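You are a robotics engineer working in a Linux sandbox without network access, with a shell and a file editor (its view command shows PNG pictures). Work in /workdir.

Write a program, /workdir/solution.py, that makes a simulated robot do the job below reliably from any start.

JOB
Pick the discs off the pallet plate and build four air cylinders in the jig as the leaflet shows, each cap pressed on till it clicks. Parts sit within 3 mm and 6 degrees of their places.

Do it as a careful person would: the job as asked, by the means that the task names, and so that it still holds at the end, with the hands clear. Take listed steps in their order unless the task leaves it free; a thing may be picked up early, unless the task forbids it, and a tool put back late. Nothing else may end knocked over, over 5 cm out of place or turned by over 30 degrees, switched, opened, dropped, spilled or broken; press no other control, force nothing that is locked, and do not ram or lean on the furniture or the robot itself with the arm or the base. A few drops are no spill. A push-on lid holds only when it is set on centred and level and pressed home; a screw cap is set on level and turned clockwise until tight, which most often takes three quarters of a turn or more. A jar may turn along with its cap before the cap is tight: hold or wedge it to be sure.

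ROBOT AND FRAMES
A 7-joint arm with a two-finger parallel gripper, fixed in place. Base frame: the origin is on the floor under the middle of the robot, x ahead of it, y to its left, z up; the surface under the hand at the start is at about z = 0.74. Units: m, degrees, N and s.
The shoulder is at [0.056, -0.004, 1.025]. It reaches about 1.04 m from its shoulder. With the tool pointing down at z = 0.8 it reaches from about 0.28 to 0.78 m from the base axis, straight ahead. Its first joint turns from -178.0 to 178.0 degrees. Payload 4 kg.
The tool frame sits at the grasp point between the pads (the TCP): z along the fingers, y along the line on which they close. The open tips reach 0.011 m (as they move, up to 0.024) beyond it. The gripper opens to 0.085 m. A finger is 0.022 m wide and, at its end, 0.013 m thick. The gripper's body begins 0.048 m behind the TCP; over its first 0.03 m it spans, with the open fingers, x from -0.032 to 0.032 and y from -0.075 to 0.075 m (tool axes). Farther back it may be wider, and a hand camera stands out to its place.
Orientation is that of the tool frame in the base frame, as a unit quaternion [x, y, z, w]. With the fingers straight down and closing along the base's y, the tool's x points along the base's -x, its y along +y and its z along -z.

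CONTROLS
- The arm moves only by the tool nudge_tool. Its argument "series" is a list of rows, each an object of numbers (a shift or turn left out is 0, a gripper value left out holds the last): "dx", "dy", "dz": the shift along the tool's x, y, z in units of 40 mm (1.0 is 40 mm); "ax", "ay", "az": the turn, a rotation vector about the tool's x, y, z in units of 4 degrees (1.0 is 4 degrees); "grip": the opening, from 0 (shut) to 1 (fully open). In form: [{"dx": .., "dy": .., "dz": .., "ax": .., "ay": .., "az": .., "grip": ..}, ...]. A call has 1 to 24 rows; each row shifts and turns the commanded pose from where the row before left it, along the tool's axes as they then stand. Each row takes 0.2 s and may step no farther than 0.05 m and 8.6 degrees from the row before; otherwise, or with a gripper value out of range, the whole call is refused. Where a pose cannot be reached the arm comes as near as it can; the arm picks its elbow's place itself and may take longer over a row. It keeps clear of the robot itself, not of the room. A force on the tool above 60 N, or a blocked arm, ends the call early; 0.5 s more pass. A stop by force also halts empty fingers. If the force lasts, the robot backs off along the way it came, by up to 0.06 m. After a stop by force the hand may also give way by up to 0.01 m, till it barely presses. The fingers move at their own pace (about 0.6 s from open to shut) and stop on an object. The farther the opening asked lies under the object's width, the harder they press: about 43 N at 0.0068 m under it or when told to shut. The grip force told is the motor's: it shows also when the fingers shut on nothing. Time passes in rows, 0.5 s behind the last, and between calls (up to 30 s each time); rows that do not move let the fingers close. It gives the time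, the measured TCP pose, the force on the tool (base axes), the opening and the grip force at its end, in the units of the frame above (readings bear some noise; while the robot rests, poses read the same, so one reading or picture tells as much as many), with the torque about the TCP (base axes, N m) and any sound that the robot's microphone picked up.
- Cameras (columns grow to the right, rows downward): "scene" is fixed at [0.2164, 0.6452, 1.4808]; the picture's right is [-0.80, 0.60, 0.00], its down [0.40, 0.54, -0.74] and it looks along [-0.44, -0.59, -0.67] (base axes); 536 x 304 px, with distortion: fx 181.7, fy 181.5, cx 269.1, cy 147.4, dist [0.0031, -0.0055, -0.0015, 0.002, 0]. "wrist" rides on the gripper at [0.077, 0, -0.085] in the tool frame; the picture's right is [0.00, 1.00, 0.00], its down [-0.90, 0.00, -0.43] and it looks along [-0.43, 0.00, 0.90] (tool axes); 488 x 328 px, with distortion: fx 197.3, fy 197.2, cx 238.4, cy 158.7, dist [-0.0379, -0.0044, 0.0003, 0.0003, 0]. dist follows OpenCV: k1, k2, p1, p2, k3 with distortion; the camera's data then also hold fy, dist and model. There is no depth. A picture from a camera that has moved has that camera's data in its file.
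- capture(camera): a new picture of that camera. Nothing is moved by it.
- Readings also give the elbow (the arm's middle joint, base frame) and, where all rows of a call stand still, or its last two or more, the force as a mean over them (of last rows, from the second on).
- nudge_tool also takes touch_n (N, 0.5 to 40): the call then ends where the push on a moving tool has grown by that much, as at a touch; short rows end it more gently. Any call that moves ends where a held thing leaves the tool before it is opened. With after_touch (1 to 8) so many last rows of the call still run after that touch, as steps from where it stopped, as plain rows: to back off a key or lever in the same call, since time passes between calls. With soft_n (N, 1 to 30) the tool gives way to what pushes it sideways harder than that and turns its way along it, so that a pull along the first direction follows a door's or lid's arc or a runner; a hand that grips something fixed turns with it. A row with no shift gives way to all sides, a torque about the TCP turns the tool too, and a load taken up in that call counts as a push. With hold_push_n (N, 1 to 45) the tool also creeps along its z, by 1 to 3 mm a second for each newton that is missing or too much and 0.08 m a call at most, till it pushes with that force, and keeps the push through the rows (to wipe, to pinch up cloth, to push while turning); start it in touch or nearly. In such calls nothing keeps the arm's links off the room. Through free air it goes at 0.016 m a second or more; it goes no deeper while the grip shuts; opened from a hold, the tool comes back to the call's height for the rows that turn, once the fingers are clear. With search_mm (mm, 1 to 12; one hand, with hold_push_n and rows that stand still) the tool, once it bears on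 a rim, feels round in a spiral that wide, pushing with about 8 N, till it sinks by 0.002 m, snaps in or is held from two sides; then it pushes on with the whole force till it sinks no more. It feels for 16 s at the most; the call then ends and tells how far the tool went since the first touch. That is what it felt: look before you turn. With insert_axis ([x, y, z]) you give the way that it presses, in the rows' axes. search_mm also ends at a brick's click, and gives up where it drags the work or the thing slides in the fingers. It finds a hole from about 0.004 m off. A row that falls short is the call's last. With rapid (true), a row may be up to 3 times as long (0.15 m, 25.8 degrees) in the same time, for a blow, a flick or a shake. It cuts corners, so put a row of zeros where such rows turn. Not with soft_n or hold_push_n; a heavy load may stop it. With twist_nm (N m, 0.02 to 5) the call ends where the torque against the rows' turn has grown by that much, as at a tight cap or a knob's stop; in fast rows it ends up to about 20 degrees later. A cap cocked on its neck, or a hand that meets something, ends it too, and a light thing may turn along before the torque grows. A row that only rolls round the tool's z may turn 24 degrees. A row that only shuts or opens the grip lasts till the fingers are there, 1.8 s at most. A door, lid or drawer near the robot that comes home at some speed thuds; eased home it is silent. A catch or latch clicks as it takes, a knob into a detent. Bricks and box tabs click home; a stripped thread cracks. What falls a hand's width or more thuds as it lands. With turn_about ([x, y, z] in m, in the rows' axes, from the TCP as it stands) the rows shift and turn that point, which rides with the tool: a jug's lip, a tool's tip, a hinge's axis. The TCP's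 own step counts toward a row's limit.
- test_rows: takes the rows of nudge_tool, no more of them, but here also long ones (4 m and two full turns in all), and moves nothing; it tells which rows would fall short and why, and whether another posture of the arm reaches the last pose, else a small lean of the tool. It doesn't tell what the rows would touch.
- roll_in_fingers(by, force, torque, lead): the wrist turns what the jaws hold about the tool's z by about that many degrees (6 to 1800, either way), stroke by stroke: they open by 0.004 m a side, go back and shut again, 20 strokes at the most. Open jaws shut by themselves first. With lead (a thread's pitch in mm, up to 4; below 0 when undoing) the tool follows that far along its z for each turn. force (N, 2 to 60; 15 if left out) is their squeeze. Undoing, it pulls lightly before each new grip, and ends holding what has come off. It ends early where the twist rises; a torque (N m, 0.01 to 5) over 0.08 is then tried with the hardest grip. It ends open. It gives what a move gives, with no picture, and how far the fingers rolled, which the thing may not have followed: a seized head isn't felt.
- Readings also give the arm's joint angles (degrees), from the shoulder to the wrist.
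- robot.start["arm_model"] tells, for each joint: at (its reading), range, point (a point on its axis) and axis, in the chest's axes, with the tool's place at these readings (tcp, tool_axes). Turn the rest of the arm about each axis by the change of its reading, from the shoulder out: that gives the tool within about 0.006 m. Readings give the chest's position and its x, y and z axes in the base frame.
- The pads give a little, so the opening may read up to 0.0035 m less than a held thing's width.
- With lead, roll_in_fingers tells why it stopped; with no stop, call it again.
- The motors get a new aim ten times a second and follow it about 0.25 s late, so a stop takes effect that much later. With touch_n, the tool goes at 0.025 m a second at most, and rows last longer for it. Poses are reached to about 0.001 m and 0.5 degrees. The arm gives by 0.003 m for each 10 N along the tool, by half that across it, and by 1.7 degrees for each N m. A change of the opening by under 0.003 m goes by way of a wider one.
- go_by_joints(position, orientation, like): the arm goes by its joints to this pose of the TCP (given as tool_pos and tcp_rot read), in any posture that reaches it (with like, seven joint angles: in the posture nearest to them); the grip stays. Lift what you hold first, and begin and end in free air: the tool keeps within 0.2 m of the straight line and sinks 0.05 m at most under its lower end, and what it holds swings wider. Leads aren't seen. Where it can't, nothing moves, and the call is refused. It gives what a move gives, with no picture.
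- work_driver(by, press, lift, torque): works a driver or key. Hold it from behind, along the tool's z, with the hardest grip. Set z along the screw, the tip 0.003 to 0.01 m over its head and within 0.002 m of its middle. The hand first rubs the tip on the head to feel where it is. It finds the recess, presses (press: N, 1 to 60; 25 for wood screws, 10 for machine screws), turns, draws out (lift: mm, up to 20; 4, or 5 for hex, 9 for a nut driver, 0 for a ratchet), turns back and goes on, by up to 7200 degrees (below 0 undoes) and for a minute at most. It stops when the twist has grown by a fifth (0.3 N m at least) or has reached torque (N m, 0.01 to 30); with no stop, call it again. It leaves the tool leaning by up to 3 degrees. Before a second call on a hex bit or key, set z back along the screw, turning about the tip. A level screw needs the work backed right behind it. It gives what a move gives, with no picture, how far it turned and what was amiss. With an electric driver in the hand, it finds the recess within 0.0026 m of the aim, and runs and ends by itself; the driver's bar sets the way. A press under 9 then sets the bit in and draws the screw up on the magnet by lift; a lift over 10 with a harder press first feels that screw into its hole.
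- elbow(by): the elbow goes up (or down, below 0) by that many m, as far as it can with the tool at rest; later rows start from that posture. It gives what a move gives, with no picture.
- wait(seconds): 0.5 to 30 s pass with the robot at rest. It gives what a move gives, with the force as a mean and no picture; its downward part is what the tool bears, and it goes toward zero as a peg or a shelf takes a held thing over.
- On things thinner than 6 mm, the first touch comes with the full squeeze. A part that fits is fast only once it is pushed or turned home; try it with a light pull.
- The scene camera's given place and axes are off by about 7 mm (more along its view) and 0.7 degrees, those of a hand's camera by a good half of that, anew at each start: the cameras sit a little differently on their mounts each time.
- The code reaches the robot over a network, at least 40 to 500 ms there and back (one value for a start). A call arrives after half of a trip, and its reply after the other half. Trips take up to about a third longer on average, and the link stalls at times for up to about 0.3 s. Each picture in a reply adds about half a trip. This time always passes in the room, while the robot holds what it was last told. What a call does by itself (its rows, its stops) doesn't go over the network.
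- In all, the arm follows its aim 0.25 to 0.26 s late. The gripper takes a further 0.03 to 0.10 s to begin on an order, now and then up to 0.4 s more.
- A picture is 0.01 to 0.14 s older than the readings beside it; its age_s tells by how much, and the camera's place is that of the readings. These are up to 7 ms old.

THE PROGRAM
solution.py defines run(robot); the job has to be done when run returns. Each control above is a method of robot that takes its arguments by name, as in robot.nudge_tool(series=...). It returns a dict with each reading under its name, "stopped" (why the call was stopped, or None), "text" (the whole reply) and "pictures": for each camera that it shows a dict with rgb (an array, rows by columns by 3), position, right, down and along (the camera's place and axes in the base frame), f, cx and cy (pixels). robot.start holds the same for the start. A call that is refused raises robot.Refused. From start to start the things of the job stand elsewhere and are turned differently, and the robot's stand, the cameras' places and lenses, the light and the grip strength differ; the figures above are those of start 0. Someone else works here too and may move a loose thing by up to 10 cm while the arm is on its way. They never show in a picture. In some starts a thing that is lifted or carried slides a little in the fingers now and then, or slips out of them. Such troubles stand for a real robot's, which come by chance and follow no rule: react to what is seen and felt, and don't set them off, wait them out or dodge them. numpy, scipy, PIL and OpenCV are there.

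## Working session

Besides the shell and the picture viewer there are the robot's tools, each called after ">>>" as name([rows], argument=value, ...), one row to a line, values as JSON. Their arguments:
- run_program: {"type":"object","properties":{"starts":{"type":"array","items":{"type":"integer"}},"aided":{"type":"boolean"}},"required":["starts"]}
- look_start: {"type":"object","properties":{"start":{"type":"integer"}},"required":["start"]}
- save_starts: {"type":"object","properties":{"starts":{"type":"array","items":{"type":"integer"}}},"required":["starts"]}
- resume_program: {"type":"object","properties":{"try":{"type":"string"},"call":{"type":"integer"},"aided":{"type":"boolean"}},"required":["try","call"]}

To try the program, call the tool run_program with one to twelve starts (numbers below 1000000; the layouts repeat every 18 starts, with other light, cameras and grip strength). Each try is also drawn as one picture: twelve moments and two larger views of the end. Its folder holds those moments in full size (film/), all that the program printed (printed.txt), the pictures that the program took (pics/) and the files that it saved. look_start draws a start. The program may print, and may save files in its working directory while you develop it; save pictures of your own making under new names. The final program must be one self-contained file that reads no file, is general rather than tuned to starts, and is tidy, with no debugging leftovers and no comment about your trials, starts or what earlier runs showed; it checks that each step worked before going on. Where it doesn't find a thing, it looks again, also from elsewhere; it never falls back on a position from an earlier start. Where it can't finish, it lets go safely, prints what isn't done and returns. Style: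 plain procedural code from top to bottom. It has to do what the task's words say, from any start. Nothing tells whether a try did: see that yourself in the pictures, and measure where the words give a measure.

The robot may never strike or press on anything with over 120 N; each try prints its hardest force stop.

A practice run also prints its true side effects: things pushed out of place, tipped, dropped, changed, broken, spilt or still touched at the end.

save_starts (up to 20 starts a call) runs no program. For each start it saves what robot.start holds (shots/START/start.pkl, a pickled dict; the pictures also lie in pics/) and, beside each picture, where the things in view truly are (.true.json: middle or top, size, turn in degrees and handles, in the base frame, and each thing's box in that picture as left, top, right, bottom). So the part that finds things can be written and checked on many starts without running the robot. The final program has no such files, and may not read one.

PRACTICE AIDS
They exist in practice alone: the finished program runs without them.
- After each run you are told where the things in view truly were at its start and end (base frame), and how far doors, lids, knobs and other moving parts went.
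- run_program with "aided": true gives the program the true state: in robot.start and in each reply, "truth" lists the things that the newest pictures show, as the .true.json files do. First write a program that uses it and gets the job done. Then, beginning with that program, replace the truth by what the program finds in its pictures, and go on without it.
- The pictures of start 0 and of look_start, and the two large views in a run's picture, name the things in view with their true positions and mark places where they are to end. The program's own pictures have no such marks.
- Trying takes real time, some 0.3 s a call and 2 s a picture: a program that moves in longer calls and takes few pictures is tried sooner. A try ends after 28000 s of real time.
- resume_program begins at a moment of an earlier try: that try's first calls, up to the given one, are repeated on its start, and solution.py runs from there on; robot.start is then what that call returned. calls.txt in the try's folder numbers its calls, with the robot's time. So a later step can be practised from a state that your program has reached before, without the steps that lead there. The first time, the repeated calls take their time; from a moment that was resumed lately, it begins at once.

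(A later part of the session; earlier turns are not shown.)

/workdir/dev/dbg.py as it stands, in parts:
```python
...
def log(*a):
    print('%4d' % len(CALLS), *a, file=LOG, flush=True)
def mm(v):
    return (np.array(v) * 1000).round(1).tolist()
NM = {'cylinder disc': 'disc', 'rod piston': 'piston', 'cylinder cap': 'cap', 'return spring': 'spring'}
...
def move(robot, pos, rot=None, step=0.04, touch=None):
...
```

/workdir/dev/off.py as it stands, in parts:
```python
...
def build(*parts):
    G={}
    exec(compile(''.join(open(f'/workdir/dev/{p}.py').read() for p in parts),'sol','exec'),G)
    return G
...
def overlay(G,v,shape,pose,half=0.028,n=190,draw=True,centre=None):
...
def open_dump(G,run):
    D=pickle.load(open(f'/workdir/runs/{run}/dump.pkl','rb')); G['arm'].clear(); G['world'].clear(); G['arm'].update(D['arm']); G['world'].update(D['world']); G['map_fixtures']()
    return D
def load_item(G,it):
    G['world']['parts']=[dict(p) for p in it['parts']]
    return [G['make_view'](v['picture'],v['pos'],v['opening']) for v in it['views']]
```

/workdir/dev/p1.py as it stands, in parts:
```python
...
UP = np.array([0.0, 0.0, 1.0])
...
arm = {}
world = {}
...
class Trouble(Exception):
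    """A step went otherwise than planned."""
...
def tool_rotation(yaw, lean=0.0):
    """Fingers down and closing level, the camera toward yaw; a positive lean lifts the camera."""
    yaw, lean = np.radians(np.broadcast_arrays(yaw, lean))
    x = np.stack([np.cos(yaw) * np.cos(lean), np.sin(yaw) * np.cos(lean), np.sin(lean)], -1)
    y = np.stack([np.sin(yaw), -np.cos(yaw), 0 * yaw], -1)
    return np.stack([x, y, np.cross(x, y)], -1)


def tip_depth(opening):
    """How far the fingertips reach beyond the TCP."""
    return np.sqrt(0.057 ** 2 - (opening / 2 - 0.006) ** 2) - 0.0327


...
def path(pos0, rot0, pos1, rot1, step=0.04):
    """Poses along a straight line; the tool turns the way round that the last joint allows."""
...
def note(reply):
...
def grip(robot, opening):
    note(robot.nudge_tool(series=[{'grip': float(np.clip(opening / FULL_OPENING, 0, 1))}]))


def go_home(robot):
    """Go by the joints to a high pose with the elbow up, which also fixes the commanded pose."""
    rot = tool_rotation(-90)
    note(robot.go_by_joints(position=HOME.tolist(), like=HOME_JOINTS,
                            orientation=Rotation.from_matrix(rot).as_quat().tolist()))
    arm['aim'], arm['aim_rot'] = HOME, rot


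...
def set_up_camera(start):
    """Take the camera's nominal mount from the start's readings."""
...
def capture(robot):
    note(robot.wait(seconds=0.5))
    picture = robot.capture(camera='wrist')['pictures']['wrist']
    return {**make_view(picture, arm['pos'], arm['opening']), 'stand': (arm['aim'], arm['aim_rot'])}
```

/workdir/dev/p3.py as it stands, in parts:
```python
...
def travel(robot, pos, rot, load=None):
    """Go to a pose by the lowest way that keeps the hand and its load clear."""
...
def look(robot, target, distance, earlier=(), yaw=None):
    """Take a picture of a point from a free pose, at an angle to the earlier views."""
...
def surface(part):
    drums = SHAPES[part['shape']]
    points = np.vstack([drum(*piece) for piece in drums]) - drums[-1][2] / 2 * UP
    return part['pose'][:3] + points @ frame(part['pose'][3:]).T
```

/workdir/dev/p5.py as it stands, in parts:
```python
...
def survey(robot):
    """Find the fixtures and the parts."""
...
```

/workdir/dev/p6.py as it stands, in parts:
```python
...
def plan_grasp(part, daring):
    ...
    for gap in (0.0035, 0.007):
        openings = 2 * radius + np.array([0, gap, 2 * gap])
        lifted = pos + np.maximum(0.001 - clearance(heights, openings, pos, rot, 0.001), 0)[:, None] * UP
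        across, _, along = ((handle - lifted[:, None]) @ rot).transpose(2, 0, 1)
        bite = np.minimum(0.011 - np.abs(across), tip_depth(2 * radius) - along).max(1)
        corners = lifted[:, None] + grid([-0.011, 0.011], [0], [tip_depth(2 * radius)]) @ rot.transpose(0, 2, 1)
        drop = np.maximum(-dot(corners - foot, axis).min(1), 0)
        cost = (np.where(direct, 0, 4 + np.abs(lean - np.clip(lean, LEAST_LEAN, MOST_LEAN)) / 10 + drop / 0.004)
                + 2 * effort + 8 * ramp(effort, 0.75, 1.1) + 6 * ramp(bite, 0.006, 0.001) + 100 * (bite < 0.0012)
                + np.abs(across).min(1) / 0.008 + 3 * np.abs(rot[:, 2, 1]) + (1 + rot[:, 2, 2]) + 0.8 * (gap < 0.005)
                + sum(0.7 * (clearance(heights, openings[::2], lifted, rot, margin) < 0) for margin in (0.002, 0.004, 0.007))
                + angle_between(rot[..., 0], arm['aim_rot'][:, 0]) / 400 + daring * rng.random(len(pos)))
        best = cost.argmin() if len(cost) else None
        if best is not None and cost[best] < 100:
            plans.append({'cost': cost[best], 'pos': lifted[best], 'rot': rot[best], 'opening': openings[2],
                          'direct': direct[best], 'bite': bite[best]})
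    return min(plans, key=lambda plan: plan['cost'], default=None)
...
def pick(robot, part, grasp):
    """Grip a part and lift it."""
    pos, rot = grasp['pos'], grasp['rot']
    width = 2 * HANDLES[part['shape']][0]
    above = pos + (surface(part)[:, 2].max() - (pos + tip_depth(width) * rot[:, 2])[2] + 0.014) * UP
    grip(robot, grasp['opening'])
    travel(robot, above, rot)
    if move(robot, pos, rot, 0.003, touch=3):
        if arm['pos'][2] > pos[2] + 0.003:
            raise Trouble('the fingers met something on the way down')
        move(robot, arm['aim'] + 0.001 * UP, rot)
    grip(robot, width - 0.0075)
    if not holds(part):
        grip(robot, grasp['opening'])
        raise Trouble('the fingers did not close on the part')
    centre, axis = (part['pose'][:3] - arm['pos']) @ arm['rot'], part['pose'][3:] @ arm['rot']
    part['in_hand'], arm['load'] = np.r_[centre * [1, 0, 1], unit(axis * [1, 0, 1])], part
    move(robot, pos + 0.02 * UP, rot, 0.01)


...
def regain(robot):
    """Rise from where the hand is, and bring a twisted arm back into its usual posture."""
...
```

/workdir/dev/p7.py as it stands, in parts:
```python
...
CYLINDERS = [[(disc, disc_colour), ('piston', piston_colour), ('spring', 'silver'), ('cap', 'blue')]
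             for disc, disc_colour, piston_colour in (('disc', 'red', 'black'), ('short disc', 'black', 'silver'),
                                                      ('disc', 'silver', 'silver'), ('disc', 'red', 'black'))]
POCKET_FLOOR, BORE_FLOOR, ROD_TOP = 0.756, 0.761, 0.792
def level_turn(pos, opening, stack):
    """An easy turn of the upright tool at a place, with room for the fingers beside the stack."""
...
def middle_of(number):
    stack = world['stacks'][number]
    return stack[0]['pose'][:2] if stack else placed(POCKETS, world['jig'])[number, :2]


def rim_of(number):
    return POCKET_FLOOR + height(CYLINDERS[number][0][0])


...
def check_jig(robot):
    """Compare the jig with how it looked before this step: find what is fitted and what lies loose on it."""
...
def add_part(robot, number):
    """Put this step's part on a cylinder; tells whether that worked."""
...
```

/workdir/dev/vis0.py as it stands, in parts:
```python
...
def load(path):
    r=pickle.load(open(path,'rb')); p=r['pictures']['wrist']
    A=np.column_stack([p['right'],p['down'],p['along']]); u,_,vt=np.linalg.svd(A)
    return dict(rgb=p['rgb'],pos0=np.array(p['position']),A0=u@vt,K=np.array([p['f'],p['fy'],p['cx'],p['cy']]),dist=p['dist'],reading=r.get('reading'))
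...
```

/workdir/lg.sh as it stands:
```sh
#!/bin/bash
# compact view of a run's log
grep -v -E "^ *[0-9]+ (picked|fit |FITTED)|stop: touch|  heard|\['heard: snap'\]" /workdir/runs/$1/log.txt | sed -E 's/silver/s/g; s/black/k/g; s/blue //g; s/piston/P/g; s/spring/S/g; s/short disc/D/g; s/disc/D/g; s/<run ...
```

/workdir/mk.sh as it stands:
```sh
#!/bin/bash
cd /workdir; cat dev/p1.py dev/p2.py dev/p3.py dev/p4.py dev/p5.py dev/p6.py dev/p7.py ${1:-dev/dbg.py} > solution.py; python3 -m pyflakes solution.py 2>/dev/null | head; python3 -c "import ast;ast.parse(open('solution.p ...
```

View /workdir/v/a.png

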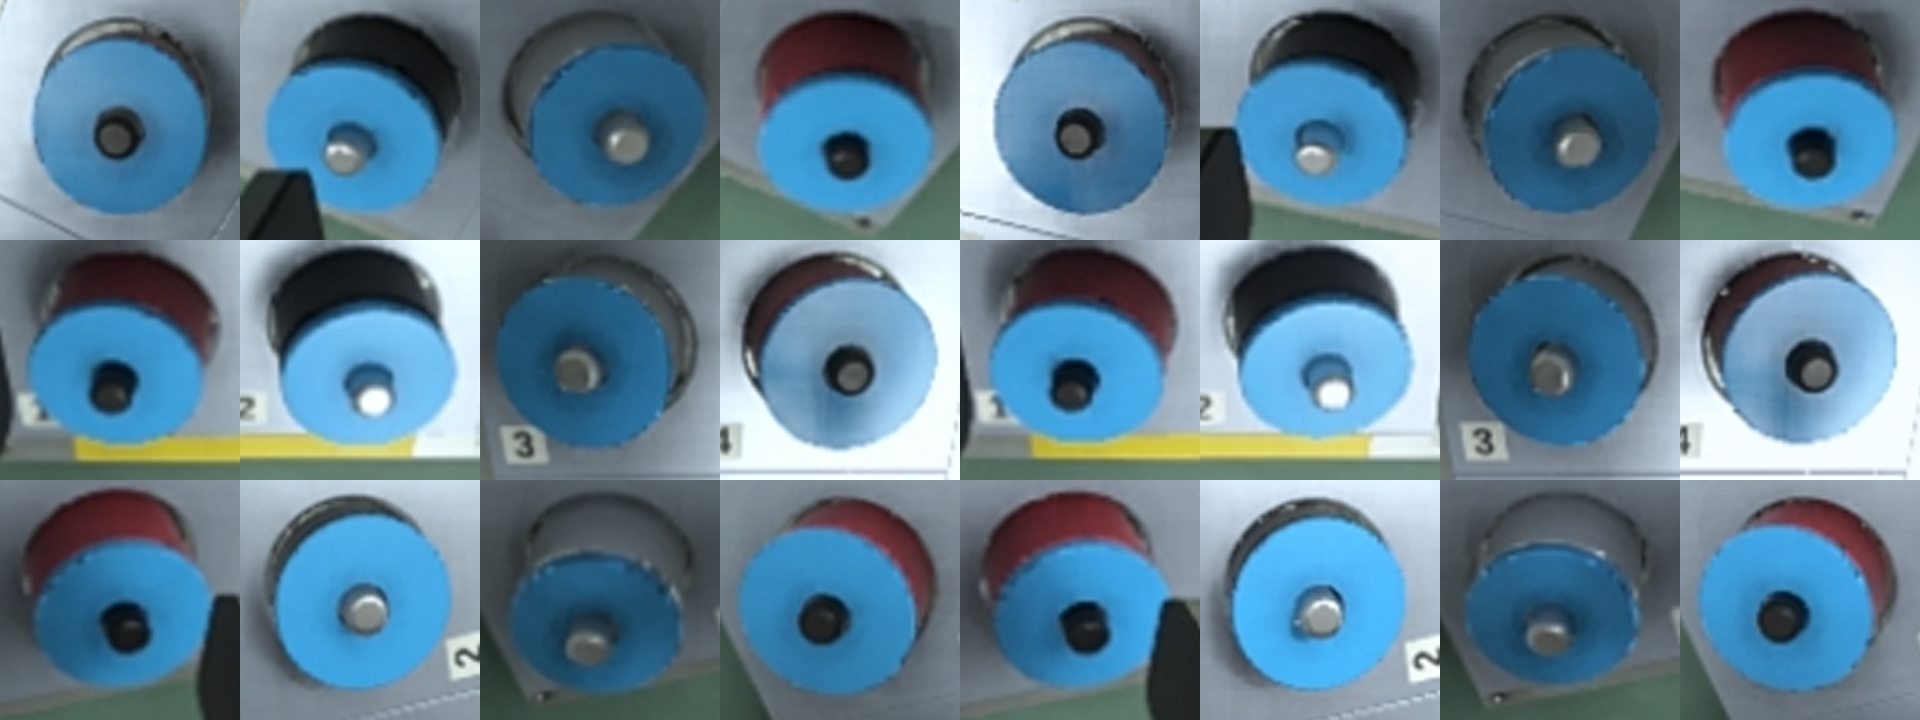

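```bash
cd /workdir && python3 - <<'E'
import re
s=open('dev/p6.py').read()
s=s.replace("100 * (bite < 0.0012)","100 * (bite < 0.0002)")
s=s.replace('''    if move(robot, pos, rot, 0.003, touch=3):
        if arm['pos'][2] > pos[2] + 0.003:
            raise Trouble('the fingers met something on the way down')
        move(robot, arm['aim'] + 0.001 * UP, rot)
''','''    sinking = tip_depth(width) - tip_depth(grasp['opening'])
    shallow = grasp['bite'] < 0.004
    if move(robot, pos - shallow * (sinking + 0.003) * UP, rot, 0.003, touch=3):
        if arm['pos'][2] > pos[2] + 0.003:
            raise Trouble('the fingers met something on the way down')
        move(robot, arm['aim'] + (sinking - 0.001 * shallow) * UP, rot)
''')
open('dev/p6.py','w').write(s)
E
cat > dev/exp2.py <<'E'

def show(robot, tag):
    v = capture(robot); m = middle_of(NUM)
    log(tag, mm(arm['pos']), CALLS[-2][2]['ft_force'], [(t['name'].split()[1], t['foot_top_z'], t['tilt']) for t in TRUTH if t['name'] in NM and np.linalg.norm(t['centre'][:2] - m) < 0.02])
    return v
def press_cap(robot, number):
    global NUM; NUM = number
    stack, opening = world['stacks'][number], 0.017
    show(robot, 'EXP placed')
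    top = surface(stack[3])[:, 2].max() + tip_depth(opening)
    rot = level_turn(np.r_[stack[1]['pose'][:2], top], opening, stack)
    grip(robot, opening)
    above = np.r_[stack[1]['pose'][:2], ROD_TOP + tip_depth(opening) + 0.005]
    travel(robot, above + 0.012 * UP, rot)
    move(robot, above, rot)
    move(robot, np.r_[above[:2], top - 0.003], rot, 0.002, touch=3)
    show(robot, 'EXP touch')
    contact = arm['aim']
    for depth in (0.003, 0.006, 0.009, 0.012):
        move(robot, contact - depth * UP, rot, 0.001)
        show(robot, 'EXP press %g' % depth)
        move(robot, contact + 0.006 * UP, rot, 0.003)
        show(robot, 'EXP   released')
    regain(robot)
    grip(robot, 0.085)
    c = np.r_[middle_of(number), 0.778]
    rot = tool_rotation(-90 if number == 1 else 90, -35)
    pos = c + [0, 0, 0.08]
    rot = tool_rotation(0, 25); 
    travel(robot, c + [-0.16, 0, 0.03], tool_rotation(0, 55)) if False else None
    v = look(robot, c, 0.12)
    grip(robot, 0.052)
    rot = tool_rotation(-135 if number == 1 else 135)
    z = rim_of(number) + 0.0035 + tip_depth(0.04)
    travel(robot, np.r_[c[:2], z + 0.03], rot); move(robot, np.r_[c[:2], z], rot, 0.005)
    grip(robot, 0.0325); show(robot, 'EXP gripped %s' % mm(arm['opening']))
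    move(robot, np.r_[c[:2], z + 0.004], rot, 0.002); show(robot, 'EXP lifted')
    move(robot, np.r_[c[:2], z], rot, 0.002); grip(robot, 0.052); regain(robot); show(robot, 'EXP end')
    return True
def _run(robot):
    arm.update(heard=[], load=None)
    world.update(parts=[], stacks=[[] for _ in CYLINDERS], tried=[], disc_lost=False, dbg=[])
    note(robot.start); set_up_camera(robot.start); go_home(robot); survey(robot)
    inpocket = any(np.abs(p['pose'][:2] - world['jig'][:2]).max() < 0.06 for p in world['parts'])
    for step in range(4):
        world['step'] = step
        for number in ((3,) if inpocket else (1,)):
            add_part(robot, number)
        world['before'] = check_jig(robot)
E
cat dev/dbg.py dev/exp2.py > /tmp/e.py; ./mk.sh /tmp/e.py
```

```text
(no output)
```

>>> run_program(starts=[50,21], aided=true)

```text
start 50: the program ran to its end; ended at 882 s after 639 calls; force stops 0; side effects: none; picture: runs/018_start50/film.png
truly, at the start (base frame, m): cylinder disc middle [0.609, 0.333, 0.798], turned -90.0 degrees; rod piston middle [0.8, -0.177, 0.755], turned 92.0 degrees; return spring middle [0.757, 0.056, 0.745], turned 145.0 degrees; cylinder disc middle [0.671, 0.207, 0.797], turned -90.0 degrees; rod piston middle [0.747, -0.081, 0.755], turned -47.0 degrees; return spring middle [0.71, 0.057, 0.745], turned 160.0 degrees; cylinder disc middle [0.671, 0.333, 0.798], turned -90.0 degrees; rod piston middle [0.649, -0.388, 0.755], turned -162.0 degrees; return spring middle [0.636, -0.183, 0.753], turned -127.0 degrees; cylinder disc middle [0.609, 0.207, 0.798], turned -90.0 degrees; rod piston middle [0.864, -0.199, 0.755], turned 107.0 degrees; return spring middle [0.67, -0.084, 0.745], turned 25.0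 degrees; cylinder cap middle [0.575, -0.102, 0.744], turned 36.0 degrees; cylinder cap middle [0.75, -0.363, 0.748], turned -80.0 degrees; cylinder cap middle [0.658, -0.24, 0.752], turned 90.0 degrees; cylinder cap middle [0.64, -0.016, 0.761], turned -122.0 degrees
truly, at the end (base frame, m): cylinder disc middle [0.609, 0.333, 0.798], turned -90.0 degrees; rod piston middle [0.637, -0.017, 0.776], turned 135.0 degrees; cylinder disc middle [0.671, 0.207, 0.797], turned -90.0 degrees; rod piston middle [0.747, -0.081, 0.755], turned -47.0 degrees; cylinder disc middle [0.671, 0.333, 0.798], turned -90.0 degrees; rod piston middle [0.649, -0.388, 0.755], turned -162.0 degrees; cylinder disc middle [0.637, -0.018, 0.768], turned -90.0 degrees; rod piston middle [0.48, -0.24, 0.755], turned 152.0 degrees; return spring middle [0.67, -0.084, 0.745], turned 25.0 degrees; cylinder cap middle [0.575, -0.102, 0.744], turned 36.0 degrees; cylinder cap middle [0.5, -0.438, 0.744], turned -122.0 degrees; cylinder cap middle [0.637, -0.018, 0.781], turned 97.0 degrees; cylinder cap middle [0.479, -0.139, 0.744], turned -122.0 degrees; pallet plate middle [0.64, 0.27, 0.767], turned 0.0 degrees; leaflet middle [0.899, 0.094, 0.873], turned -92.0 degrees
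cylinder 4, cap: the arm fell short of its aim
cylinder 4, cap: the arm fell short of its aim
cylinder 4, cap: the arm fell short of its aim
cylinder 4, cap: the arm fell short of its aim
cylinder 4, cap: the arm fell short of its aim
cylinder 4, cap: the arm fell short of its aim
cylinder 4, cap: the arm fell short of its aim
cylinder 4, cap: the arm fell short of its aim
cylinder 4, cap: the arm fell short of its aim
cylinder 4, cap: the arm fell short of its aim
cylinder 4, cap: the arm fell short of its aim
cylinder 4, cap: the arm fell short of its aim
cylinder 4, cap: the arm fell short of its aim
cylinder 4, cap: the arm fell short of its aim

start 21: the program ran to its end; ended at 815 s after 610 calls; force stops 0; side effects: none; picture: runs/018_start21/film.png
truly, at the start (base frame, m): cylinder disc middle [0.559, 0.283, 0.798], turned -90.0 degrees; rod piston middle [0.639, -0.136, 0.755], turned -34.0 degrees; return spring middle [0.721, -0.147, 0.745], turned -28.0 degrees; cylinder disc middle [0.621, 0.157, 0.797], turned -90.0 degrees; rod piston middle [0.748, -0.425, 0.755], turned -7.0 degrees; return spring middle [0.584, -0.227, 0.753], turned -136.0 degrees; cylinder disc middle [0.621, 0.283, 0.798], turned -90.0 degrees; rod piston middle [0.533, -0.337, 0.763], turned 73.0 degrees; cylinder disc middle [0.559, 0.157, 0.798], turned -90.0 degrees; rod piston middle [0.588, -0.35, 0.763], turned 87.0 degrees; return spring middle [0.607, -0.278, 0.753], turned -58.0 degrees; cylinder cap middle [0.693, 0.073, 0.744], turned 23.0 degrees; cylinder cap middle [0.683, -0.05, 0.744], turned 78.0 degrees; cylinder cap middle [0.484, -0.409, 0.744], turned 47.0 degrees; cylinder cap middle [0.428, -0.152, 0.744], turned 77.0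 degrees
truly, at the end (base frame, m): cylinder disc middle [0.559, 0.283, 0.798], turned -90.0 degrees; rod piston middle [0.639, -0.136, 0.755], turned -34.0 degrees; cylinder disc middle [0.513, -0.068, 0.767], turned -111.0 degrees; rod piston middle [0.513, -0.069, 0.776], turned 76.0 degrees; cylinder disc middle [0.621, 0.283, 0.798], turned -90.0 degrees; rod piston middle [0.533, -0.337, 0.763], turned 73.0 degrees; return spring middle [0.408, -0.133, 0.745], turned -91.0 degrees; cylinder disc middle [0.559, 0.157, 0.798], turned -90.0 degrees; rod piston middle [0.588, -0.35, 0.763], turned 87.0 degrees; cylinder cap middle [0.693, 0.073, 0.744], turned 23.0 degrees; cylinder cap middle [0.513, -0.068, 0.779], turned 71.0 degrees; cylinder cap middle [0.484, -0.409, 0.744], turned 47.0 degrees; cylinder cap middle [0.428, -0.152, 0.744], turned 77.0 degrees; pallet plate middle [0.59, 0.22, 0.767], turned 0.0 degrees; leaflet middle [0.846, 0.094, 0.873], turned -94.0 degrees
cylinder 2, spring: the fingers did not close on the part
cylinder 2, cap: the arm fell short of its aim
cylinder 2, cap: the arm fell short of its aim
cylinder 2, cap: the arm fell short of its aim
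cylinder 2, cap: the arm fell short of its aim
cylinder 2, cap: the arm fell short of its aim
cylinder 2, cap: the arm fell short of its aim
cylinder 2, cap: the arm fell short of its aim
cylinder 2, cap: the arm fell short of its aim
cylinder 2, cap: the arm fell short of its aim
cylinder 2, cap: the arm fell short of its aim
cylinder 2, cap: the arm fell short of its aim
cylinder 2, cap: the arm fell short of its aim
cylinder 2, cap: the arm fell short of its aim
cylinder 2, cap: the arm fell short of its aim
cylinder 2, cap: the arm fell short of its aim
```

```bash
cd /workdir; ./lg.sh 018_start50 330 | grep -v -E "elbow|tests|check" | head -42; echo; ./lg.sh 018_start21 200 | grep -v -E "elbow|tests|check|find" | head -32;  grep -c heard runs/018_*/log.txt; grep -n heard runs/018_*/log.txt | head
```

```text
  25 calibrate True [-0.2,-6.5,8.8,0.0,0.4,7.8] [599.2,19.5] -1.94 [32.    0.09]
  62 find 17views 18s: red D [10,188,59] L0.66 | k D [72,187,57] L0.61 | red D [10,314,59] L0.57 | s D [72,314,59] L0.27 | cap [152,-383,8] T16 L0.49 | cap [59,-260,12] L0.48 | cap [-25,-123,4] L0.47 | cap [41,-36,20] L0.43 | k P [265,-219,16] L0.50/0.80 | k P [201,-196,16] L0.47/0.78 | s P [49,-407,16] L0.45/0.67 | s S [159,36,
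  74 find 3views 3s: cap [41,-36,20] L0.42 | s P [-67,73,37] T28 L0.21/0.32
  74 grasp cap [41,-36,20] L0.42 err[0.0,-0.3,-1.0] T4 -> cost 6.0 d1 bite 1.0 open 54 yaw -105 lean 0
  87 set down cap [-121,-160,4] L0.42
  94 find 2views 0s: red D [10,187,59] L0.53
  94 grasp red D [10,187,59] L0.53 err[-0.0,-0.2,0.5] -> cost 0.0 d1 bite 11.0 open 54 yaw 52 lean 0
 116 find 3views 0s: 
 127 find 3views 0s: 
 137 find 3views 1s: k P [266,-219,16] L0.34/0.68
 137 grasp k P [266,-219,16] L0.34/0.68 err[0.7,-0.0,0.5] -> cost 5.0 d0 bite 10.4 open 24 yaw 14 lean 39
 152 set down k P [-119,-259,15] L0.34/0.68
 162 find 3views 2s: k P [201,-196,16] L0.36/0.62
 162 grasp k P [201,-196,16] L0.36/0.62 err[0.1,0.3,0.5] -> cost 4.3 d0 bite 6.6 open 24 yaw -14 lean 20
 177 set down k P [-120,-359,15] L0.36/0.62
 189 find 3views 1s: k P [-120,-360,16] L0.40/0.67
 189 grasp k P [-120,-360,16] L0.40/0.67 err[0.2,-0.6,0.5] -> cost 0.0 d1 bite 8.0 open 24 yaw -59 lean 0
 211 find 3views 0s: 
 222 find 3views 2s: s S [111,38,6] L0.42/0.87 | s S [158,36,6] L0.40/0.78
 222 grasp s S [158,36,6] L0.40/0.78 err[0.3,-0.5,0.5] -> cost 2.2 d1 bite 7.0 open 29 yaw 150 lean 0
 246 find 3views 0s: 
 261 find 3views 2s: cap [151,-383,9] T19 L0.44
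 261 grasp cap [151,-383,9] T19 L0.44 err[0.5,-0.2,1.0] T19 -> cost 6.2 d0 bite 5.8 open 54 yaw -82 lean 31 roll -4
 276 set down cap [-99,-458,4] L0.44
 289 find 3views 2s: s S [37,-202,14] L0.41/0.85 | cap [59,-260,12] L0.47
 289 grasp cap [59,-260,12] L0.47 err[0.2,-0.1,0.0] -> cost 0.2 d1 bite 6.5 open 54 yaw -112 lean 0
 302 EXP placed [639.9,-17.5,841.7] [-0.6,0.4,0.0] [('P',[0.761,0.792],0),('D',[0.756,0.781],0),('cap',[0.778,0.786],0)]
 308 EXP touch [640.2,-18.6,810.5] [0.9,-0.1,0.3] [('P',[0.761,0.792],0),('D',[0.756,0.781],0),('cap',[0.778,0.786],0)]
 311 EXP press 0.003 [640.0,-18.5,809.4] [-1.4,-0.1,2.4] [('P',[0.761,0.792],0),('D',[0.756,0.781],0),('cap',[0.777,0.785],0)]
 314 EXP   released [639.3,-17.7,815.1] [-0.5,0.3,0.3] [('P',[0.761,0.792],0),('D',[0.756,0.781],0),('cap',[0.777,0.785],0)]
 317 EXP press 0.006 [640.2,-18.4,809.3] [-1.2,-0.4,6.8] [('P',[0.761,0.792],0),('D',[0.756,0.781],0),('cap',[0.777,0.785],0)]
 320 EXP   released [639.8,-18.3,814.8] [-0.2,-0.7,-0.3] [('P',[0.761,0.792],0),('D',[0.756,0.781],0),('cap',[0.777,0.785],0)]
 323 EXP press 0.009 [639.9,-18.2,809.0] [-3.3,-0.3,15.7] [('P',[0.761,0.792],0),('D',[0.756,0.781],0),('cap',[0.777,0.785],0)]
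 326 EXP   released [638.1,-17.9,814.5] [-0.3,-0.1,0.6] [('P',[0.761,0.792],0),('D',[0.756,0.781],0),('cap',[0.777,0.785],0)]
 327 TROUBLE the arm fell short of its aim [640.2,-17.7,808.9] 16.7 [14.0,52.0,31.0,76.0,-29.0,60.0,-84.0]
 331 EXP placed [638.8,-16.9,845.2] [-0.2,-0.1,-0.7] [('P',[0.761,0.792],0),('D',[0.756,0.781],0),('cap',[0.777,0.785],0)]
 337 EXP touch [638.5,-19.3,809.5] [0.4,-0.5,0.1] [('P',[0.761,0.792],0),('D',[0.756,0.781],0),('cap',[0.777,0.785],0)]
 340 EXP press 0.003 [638.3,-19.3,809.4] [-1.1,-1.5,4.6] [('P',[0.761,0.792],0),('D',[0.756,0.781],0),('cap',[0.777,0.785],0)]
 343 EXP   released [636.9,-18.7,814.2] [0.4,-0.6,0.3] [('P',[0.761,0.792],0),('D',[0.756,0.781],0),('cap',[0.777,0.785],0)]
 346 EXP press 0.006 [639.6,-18.7,809.1] [-0.5,0.1,8.0] [('P',[0.761,0.792],0),('D',[0.756,0.781],0),('cap',[0.777,0.785],0)]
 349 EXP   released [638.1,-18.2,814.0] [0.3,0.1,0.1] [('P',[0.761,0.792],0),('D',[0.756,0.781],0),('cap',[0.777,0.785],0)]
 350 TROUBLE the arm fell short of its aim [639.1,-18.8,809.0] 16.7 [14.0,52.0,31.0,76.0,-28.0,59.0,-84.0]

  25 calibrate True [-2.2,1.3,-2.7,-4.2,9.5,6.4] [549.9,-30.2] 0.92 [33.    0.09]
  69 grasp k D [71,187,57] L0.48 err[0.3,0.3,0.0] -> cost 0.0 d1 bite 11.0 open 54 yaw 127 lean 0
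 126 grasp s P [198,-395,16] L0.32/0.50 err[-0.1,-0.3,0.5] -> cost 4.4 d0 bite 6.6 open 24 yaw -22 lean 29
 139 set down s P [-109,-469,15] L0.32/0.50
 150 grasp s P [-110,-469,16] L0.33/0.44 err[-0.3,-0.4,0.5] -> cost 0.0 d1 bite 8.0 open 24 yaw -165 lean 0
 185 grasp s S [35,-197,14] L0.39/0.72 err[0.5,-0.1,0.5] -> cost 0.1 d1 bite 7.5 open 29 yaw 59 lean 0
 192 TROUBLE the fingers did not close on the part [584.3,-228.1,775.9] 29.4 [-27.0,52.0,-7.0,78.0,7.0,51.0,79.0]
 205 grasp s S [171,-117,6] L0.39/0.81 err[0.0,-0.1,0.5] -> cost 1.1 d1 bite 7.5 open 29 yaw -119 lean 0
 242 grasp cap [133,-20,4] L0.45 err[-0.0,-0.4,0.0] -> cost 0.1 d1 bite 6.5 open 54 yaw 82 lean 0
 257 EXP placed [513.4,-68.1,829.7] [-0.2,0.2,0.9] [('D',[0.756,0.778],0),('P',[0.761,0.792],0),('cap',[0.776,0.784],0)]
 263 EXP touch [513.1,-68.2,807.7] [-1.0,-1.2,0.6] [('D',[0.756,0.778],0),('P',[0.761,0.792],0),('cap',[0.774,0.783],0)]
 266 EXP press 0.003 [513.7,-68.3,806.8] [-0.8,0.9,4.5] [('D',[0.756,0.778],0),('P',[0.761,0.792],0),('cap',[0.774,0.783],0)]
 269 EXP   released [513.4,-68.7,813.3] [0.7,0.1,-0.4] [('D',[0.756,0.778],0),('P',[0.761,0.792],0),('cap',[0.774,0.783],0)]
 272 EXP press 0.006 [513.4,-69.4,806.8] [-1.6,-0.7,10.3] [('D',[0.756,0.778],0),('P',[0.761,0.792],0),('cap',[0.774,0.783],0)]
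 275 EXP   released [512.3,-68.4,813.2] [-0.1,-0.2,0.1] [('D',[0.756,0.778],0),('P',[0.761,0.792],0),('cap',[0.774,0.783],0)]
 276 TROUBLE the arm fell short of its aim [513.0,-69.4,806.6] 16.6 [-25.0,41.0,-25.0,102.0,25.0,43.0,62.0]
 280 EXP placed [513.2,-68.1,847.3] [-0.1,0.8,0.5] [('D',[0.756,0.778],0),('P',[0.761,0.792],0),('cap',[0.774,0.783],0)]
 286 EXP touch [512.8,-68.6,806.8] [0.5,-0.4,-0.2] [('D',[0.756,0.778],0),('P',[0.761,0.792],0),('cap',[0.774,0.783],0)]
 289 EXP press 0.003 [513.1,-68.7,806.7] [-0.3,-0.6,4.8] [('D',[0.756,0.778],0),('P',[0.761,0.792],0),('cap',[0.774,0.783],0)]
 292 EXP   released [513.2,-67.8,813.0] [-0.8,0.4,0.5] [('D',[0.756,0.778],0),('P',[0.761,0.792],0),('cap',[0.774,0.783],0)]
 295 EXP press 0.006 [513.5,-68.4,806.8] [-1.8,0.2,10.5] [('D',[0.756,0.778],0),('P',[0.761,0.792],0),('cap',[0.774,0.783],0)]
 298 EXP   released [512.9,-68.9,812.8] [-1.2,0.0,0.0] [('D',[0.756,0.778],0),('P',[0.761,0.792],0),('cap',[0.774,0.783],0)]
 299 TROUBLE the arm fell short of its aim [513.6,-68.6,806.4] 16.6 [-25.0,41.0,-25.0,102.0,24.0,43.0,62.0]
 303 EXP placed [512.0,-68.4,847.5] [-0.9,0.1,-0.1] [('D',[0.756,0.778],0),('P',[0.761,0.792],0),('cap',[0.774,0.783],0)]
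 309 EXP touch [512.9,-69.6,806.8] [0.0,0.6,-0.1] [('D',[0.756,0.778],0),('P',[0.761,0.792],0),('cap',[0.774,0.783],0)]
 312 EXP press 0.003 [513.1,-69.6,806.6] [-1.7,0.0,5.7] [('D',[0.756,0.778],0),('P',[0.761,0.792],0),('cap',[0.774,0.783],0)]
 315 EXP   released [513.4,-68.9,812.2] [-0.4,0.0,-0.2] [('D',[0.756,0.778],0),('P',[0.761,0.792],0),('cap',[0.774,0.783],0)]
 318 EXP press 0.006 [513.7,-69.5,806.7] [-1.8,0.3,11.1] [('D',[0.756,0.778],0),('P',[0.761,0.792],0),('cap',[0.774,0.782],0)]
 321 EXP   released [513.1,-69.7,811.5] [-0.6,0.7,-0.8] [('D',[0.756,0.778],0),('P',[0.761,0.792],0),('cap',[0.774,0.783],0)]
 322 TROUBLE the arm fell short of its aim [513.8,-69.1,806.4] 17.2 [-25.0,41.0,-25.0,102.0,24.0,43.0,62.0]
 326 EXP placed [512.9,-68.9,846.3] [-0.4,0.0,0.9] [('D',[0.756,0.778],0),('P',[0.761,0.792],0),('cap',[0.774,0.783],0)]
 332 EXP touch [513.3,-68.9,806.8] [0.2,-0.9,0.5] [('D',[0.756,0.778],0),('P',[0.761,0.792],0),('cap',[0.774,0.783],0)]
runs/018_start21/log.txt:1
runs/018_start50/log.txt:1
runs/018_start21/log.txt:62: 261     ['heard: snap']
runs/018_start50/log.txt:79: 309     ['heard: snap']
```

```bash
cd /workdir && cat > dev/t26.py <<'E'
import sys,pickle,numpy as np
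D=pickle.load(open(f'runs/{sys.argv[1]}/dump.pkl','rb'))
for a in sys.argv[2:]:
    i,j=map(int,a.split('-'))
    for k in range(i-1,j):
        n,a,r=D['calls'][k]
        print(k+1,n,len(a.get('series',[])),a.get('touch_n',''),np.round(np.array(r['tool_pos'] or 0)*1e3,1).tolist(),r['ft_force'],r['grip_width'],(r['stopped'] or '')[:40],r['time_s'])
    print()
E
python3 dev/t26.py 017_start22 444-454 530-540; grep -n -A8 "fit cap 2" runs/017_start48/log.txt | cut -c1-100; python3 dev/t26.py 018_start21 252-262
```

```text
444 nudge_tool 5  [461.1, -17.3, 831.8] [-0.3, 0.2, -0.4] 0.0401  756.4
445 nudge_tool 18 3 [461.5, -17.8, 800.3] [0.1, 0.4, 0.5] 0.0401 stopped in row 18: the force on the tool 760.7
446 nudge_tool 1  [461.5, -17.8, 800.3] [-0.1, -0.3, 0.9] 0.0528  761.7
447 nudge_tool 3  [461.9, -17.8, 829.9] [0.5, -0.5, -0.3] 0.0528  762.9
448 nudge_tool 1  [461.9, -17.8, 829.8] [0.1, -0.3, -0.2] 0.0169  764.1
449 nudge_tool 1  [461.7, -17.8, 833.3] [0.6, -0.1, -0.2] 0.0169  765.0
450 nudge_tool 1  [461.4, -18.4, 821.3] [0.5, 0.2, -0.4] 0.0169  765.8
451 nudge_tool 10 3 [461.6, -18.0, 809.3] [-1.9, -0.4, 3.6] 0.0169 stopped in row 10: the force on the tool 768.5
452 nudge_tool 4 30 [462.0, -18.0, 809.1] [-2.2, -0.7, 11.2] 0.0169  769.9
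453 nudge_tool 2  [461.3, -17.7, 824.8] [-0.9, 0.9, -0.3] 0.0169  770.9
454 nudge_tool 3  [461.2, -17.8, 855.1] [-0.2, -0.4, 0.0] 0.0169  772.1

530 nudge_tool 4  [538.0, -19.6, 831.9] [-0.1, -0.8, -0.5] 0.0399  894.7
531 nudge_tool 17 3 [537.5, -18.6, 802.4] [-0.5, 0.2, 0.0] 0.0399 stopped in row 17: the force on the tool 899.0
532 nudge_tool 1  [537.6, -18.6, 802.4] [0.1, -0.5, 0.2] 0.052  900.1
533 nudge_tool 3  [537.1, -18.5, 832.5] [0.2, -0.8, -0.6] 0.052  901.3
534 nudge_tool 1  [537.3, -18.7, 832.6] [-0.2, 0.1, -0.4] 0.0166  902.6
535 nudge_tool 1  [537.2, -18.7, 832.6] [-0.7, 0.6, -0.3] 0.0166  903.4
536 nudge_tool 1  [537.2, -18.1, 821.5] [-0.9, -0.8, 0.4] 0.0166  904.2
537 nudge_tool 8 3 [537.8, -18.6, 810.7] [-0.6, 0.5, 1.0] 0.0166 stopped in row 8: the force on the tool  906.5
538 nudge_tool 4 30 [538.0, -18.6, 810.5] [-1.6, -0.7, 5.4] 0.0166  907.9
539 nudge_tool 2  [537.6, -18.7, 826.8] [-0.1, -0.7, -0.1] 0.0166  908.9
540 nudge_tool 3  [537.2, -19.1, 857.3] [-0.7, 0.0, 1.5] 0.0166  910.1

154: 645 fit cap 2
155- 649     stop: touch [561.9, -22.2, 800.2] [0.5, -0.1, 0.1] 39.2
156- 651 FITTED blue cap [-36, -38, 38] T0 L0.41
157- 655     ['heard: snap']
158- 655     stop: touch [562.3, -19.5, 808.2] [-0.1, -0.2, 0.7] 17.2
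159- 658 PRESSED True
160- 668 find 3views 1s: blue cap [-60, -194, 6] T6 L0.47
161- 668 grasp blue cap [-60, -194, 6] T6 L0.47 err[-0.3, -0.3, -0.3] T8 -> cost 1.7 direct 1 bite 6
162- 673 picked width 39.6 in hand [4.4, -0.0, 20.7] joints [-31.0, 42.0, -16.0, 101.0, 20.0, 33.0, 
252 nudge_tool 3  [512.2, -68.7, 832.4] [-0.3, 1.0, 0.3] 0.0392  416.7
253 nudge_tool 18 3 [512.2, -68.7, 800.2] [0.1, 0.1, 0.0] 0.0392 stopped in row 18: the force on the tool 420.9
254 nudge_tool 1  [512.2, -68.8, 800.1] [-0.4, 0.8, 0.5] 0.0526  421.9
255 nudge_tool 3  [513.5, -68.0, 830.2] [0.5, 0.6, 0.4] 0.0526  423.0
256 wait 0  [513.4, -68.1, 829.7] [-0.2, 0.2, 0.9] 0.0526  424.1
257 capture 0  0.0 None None  None
258 nudge_tool 1  [513.4, -68.1, 829.8] [-0.2, -0.8, 0.3] 0.0166  425.6
259 nudge_tool 1  [513.4, -68.5, 833.2] [-0.9, 0.1, -0.4] 0.0166  426.4
260 nudge_tool 1  [514.0, -69.0, 821.2] [-0.6, 0.1, 0.7] 0.0166  427.2
261 nudge_tool 9 3 [513.0, -68.1, 807.5] [0.0, -0.5, -1.1] 0.0166 stopped in row 8: the force on the tool  429.4
262 wait 0  [513.1, -68.2, 807.7] [-1.0, -1.2, 0.6] 0.0166  430.4
```

```bash
cd /workdir && ./lg.sh 018_start50 900 | sed -n 2p; cat > dev/t27.py <<'E'
import sys; sys.path.insert(0,'dev')
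from off import *
import cv2
G=build('p1','p2','p3','p4','p5','p6','p7')
D=open_dump(G,sys.argv[1]); rows=[]
J=G['world']['jig']
for c in map(int,sys.argv[2:]):
    it=[d for d in D['dump'] if d['call']==c and d['kind']=='find'][0]
    V=load_item(G,it); cen=np.r_[np.mean(it['region'],0),0.745]
    print(c,np.rint((cen[:2]-J[:2])*1e3),[(t['name'].split()[1],np.rint((t['centre']-np.r_[J[:2],.74])*1e3).tolist(),t['tilt']) for t in it['truth'] if np.abs(t['centre'][:2]-cen[:2]).max()<0.13])
    rows.append(np.hstack([overlay(G,v,'cap',np.r_[cen,0,0,1],0.06,260,False) for v in (V*3)[:3]]))
cv2.imwrite('v/a.png',np.vstack(rows)[...,::-1])
E
python3 dev/t27.py 018_start50 116 127 211 246; ./lg.sh 018_start21 300 | grep -E "^ *(18[0-9]|19[0-9]|20[0-9]) "
```

```text
  37     elbow 0 -> [-23.0,43.0,-17.0,87.0,-21.0,59.0,112.0]
 185 find 3views 1s: s S [57,-249,14] L0.33/0.81 | s S [35,-197,14] L0.39/0.72
 185 grasp s S [35,-197,14] L0.39/0.72 err[0.5,-0.1,0.5] -> cost 0.1 d1 bite 7.5 open 29 yaw 59 lean 0
 186     elbow [-44.0,56.0,-42.0,75.0,39.0,63.0,88.0] -> [-32.0,50.0,-14.0,76.0,13.0,56.0,105.0]
 192 TROUBLE the fingers did not close on the part [584.3,-228.1,775.9] 29.4 [-27.0,52.0,-7.0,78.0,7.0,51.0,79.0]
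 205 find 3views 1s: s S [171,-117,6] L0.39/0.81
 205 grasp s S [171,-117,6] L0.39/0.81 err[0.0,-0.1,0.5] -> cost 1.1 d1 bite 7.5 open 29 yaw -119 lean 0Traceback (most recent call last):
  File "/workdir/dev/t27.py", line 8, in <module>
    it=[d for d in D['dump'] if d['call']==c and d['kind']=='find'][0]
       ~~~~~~~~~~~~~~~~~~~~~~~~~~~~~~~~~~~~~~~~~~~~~~~~~~~~~~~~~~~~^^^
IndexError: list index out of range
```

View /workdir/v/a.png

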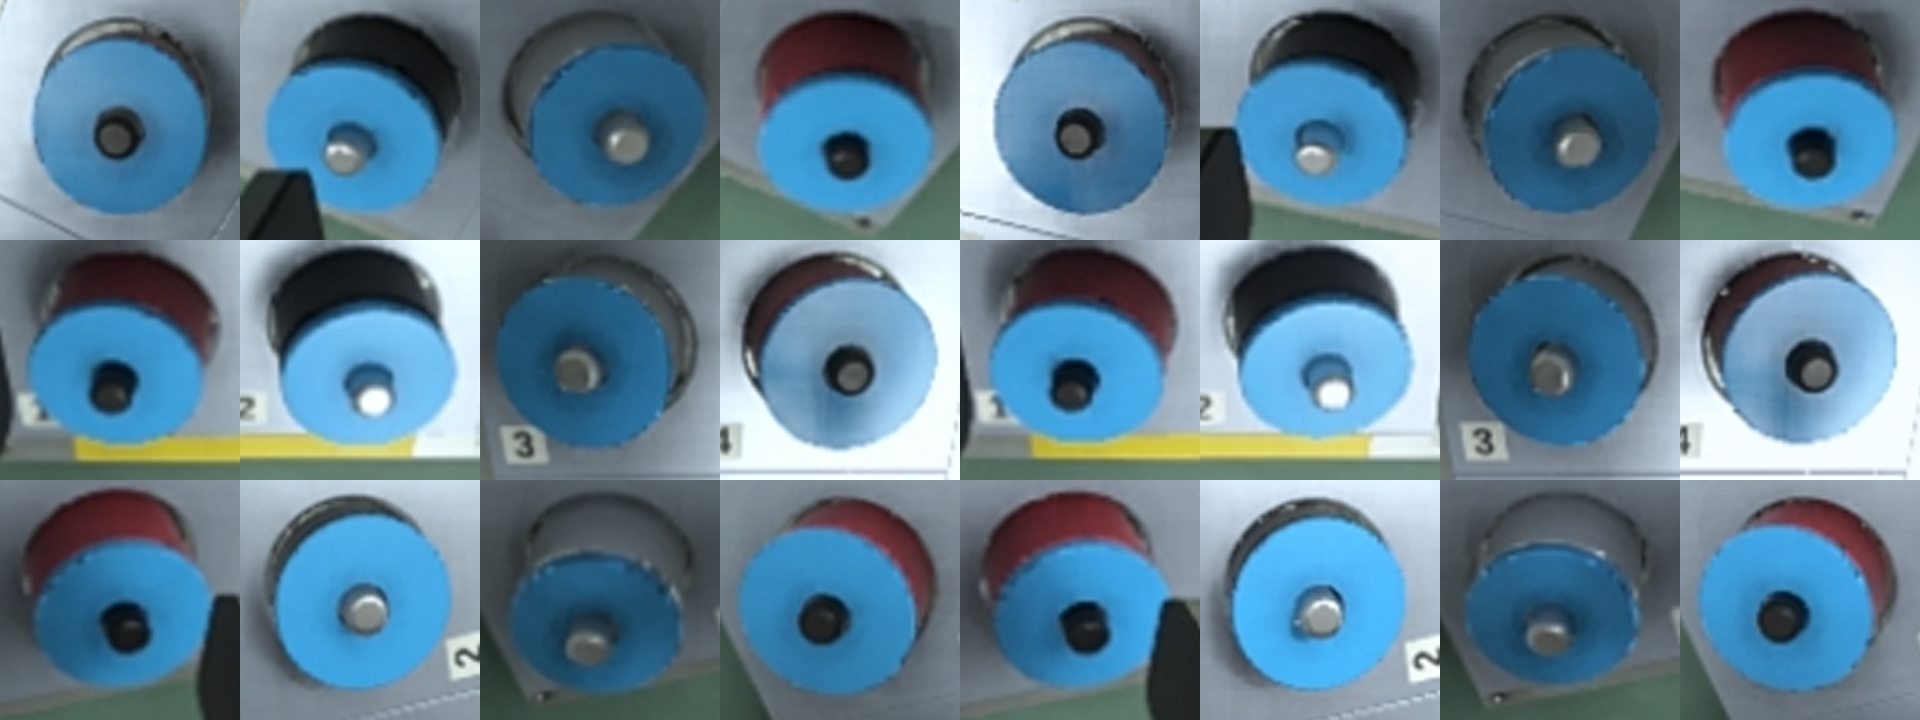

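```bash
cd /workdir && ./lg.sh 018_start50 900 | grep 17views; python3 dev/t27.py 018_start50 127 137; python3 dev/t26.py 018_start21 185-193
```

```text
  62 find 17views 18s: red D [10,188,59] L0.66 | k D [72,187,57] L0.61 | red D [10,314,59] L0.57 | s D [72,314,59] L0.27 | cap [152,-383,8] T16 L0.49 | cap [59,-260,12] L0.48 | cap [-25,-123,4] L0.47 | cap [41,-36,20] L0.43 | k P [265,-219,16] L0.50/0.80 | k P [201,-196,16] L0.47/0.78 | s P [49,-407,16] L0.45/0.67 | s S [159,36,6] L0.43/0.88 | s S [71,-105,6] L0.43/0.86 | s S [112,38,6] L0.43/0.82 | s S [37,-202,14] L0.41/0.85 | s P [148,-102,16] L0.35/0.44 | s S [152,-359,16] T90 L0.21/0.71
185 capture 0  0.0 None None  None
186 nudge_tool 1  [582.9, -235.0, 812.5] [0.2, 0.3, 0.1] 0.0289  314.5
187 elbow 0  [583.0, -235.0, 812.8] [1.0, -0.1, -0.7] 0.0289  316.4
188 nudge_tool 2  [584.2, -230.4, 803.7] [-0.2, 0.5, 0.8] 0.0289  317.4
189 nudge_tool 2  [584.7, -226.8, 796.5] [0.7, -1.0, 0.2] 0.0289  318.4
190 nudge_tool 8 3 [584.3, -228.1, 774.7] [0.7, -0.2, 0.0] 0.0289  320.6
191 nudge_tool 1  [584.3, -228.1, 776.0] [0.4, -0.1, -0.3] 0.0071  321.6
192 nudge_tool 1  [584.3, -228.1, 775.9] [0.4, -1.2, 0.8] 0.0294  322.5
193 nudge_tool 2  [583.8, -226.5, 795.7] [-0.4, 0.0, -0.5] 0.0294  323.5
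Traceback (most recent call last):
  File "/workdir/dev/t27.py", line 8, in <module>
    it=[d for d in D['dump'] if d['call']==c and d['kind']=='find'][0]
       ~~~~~~~~~~~~~~~~~~~~~~~~~~~~~~~~~~~~~~~~~~~~~~~~~~~~~~~~~~~~^^^
IndexError: list index out of range
```

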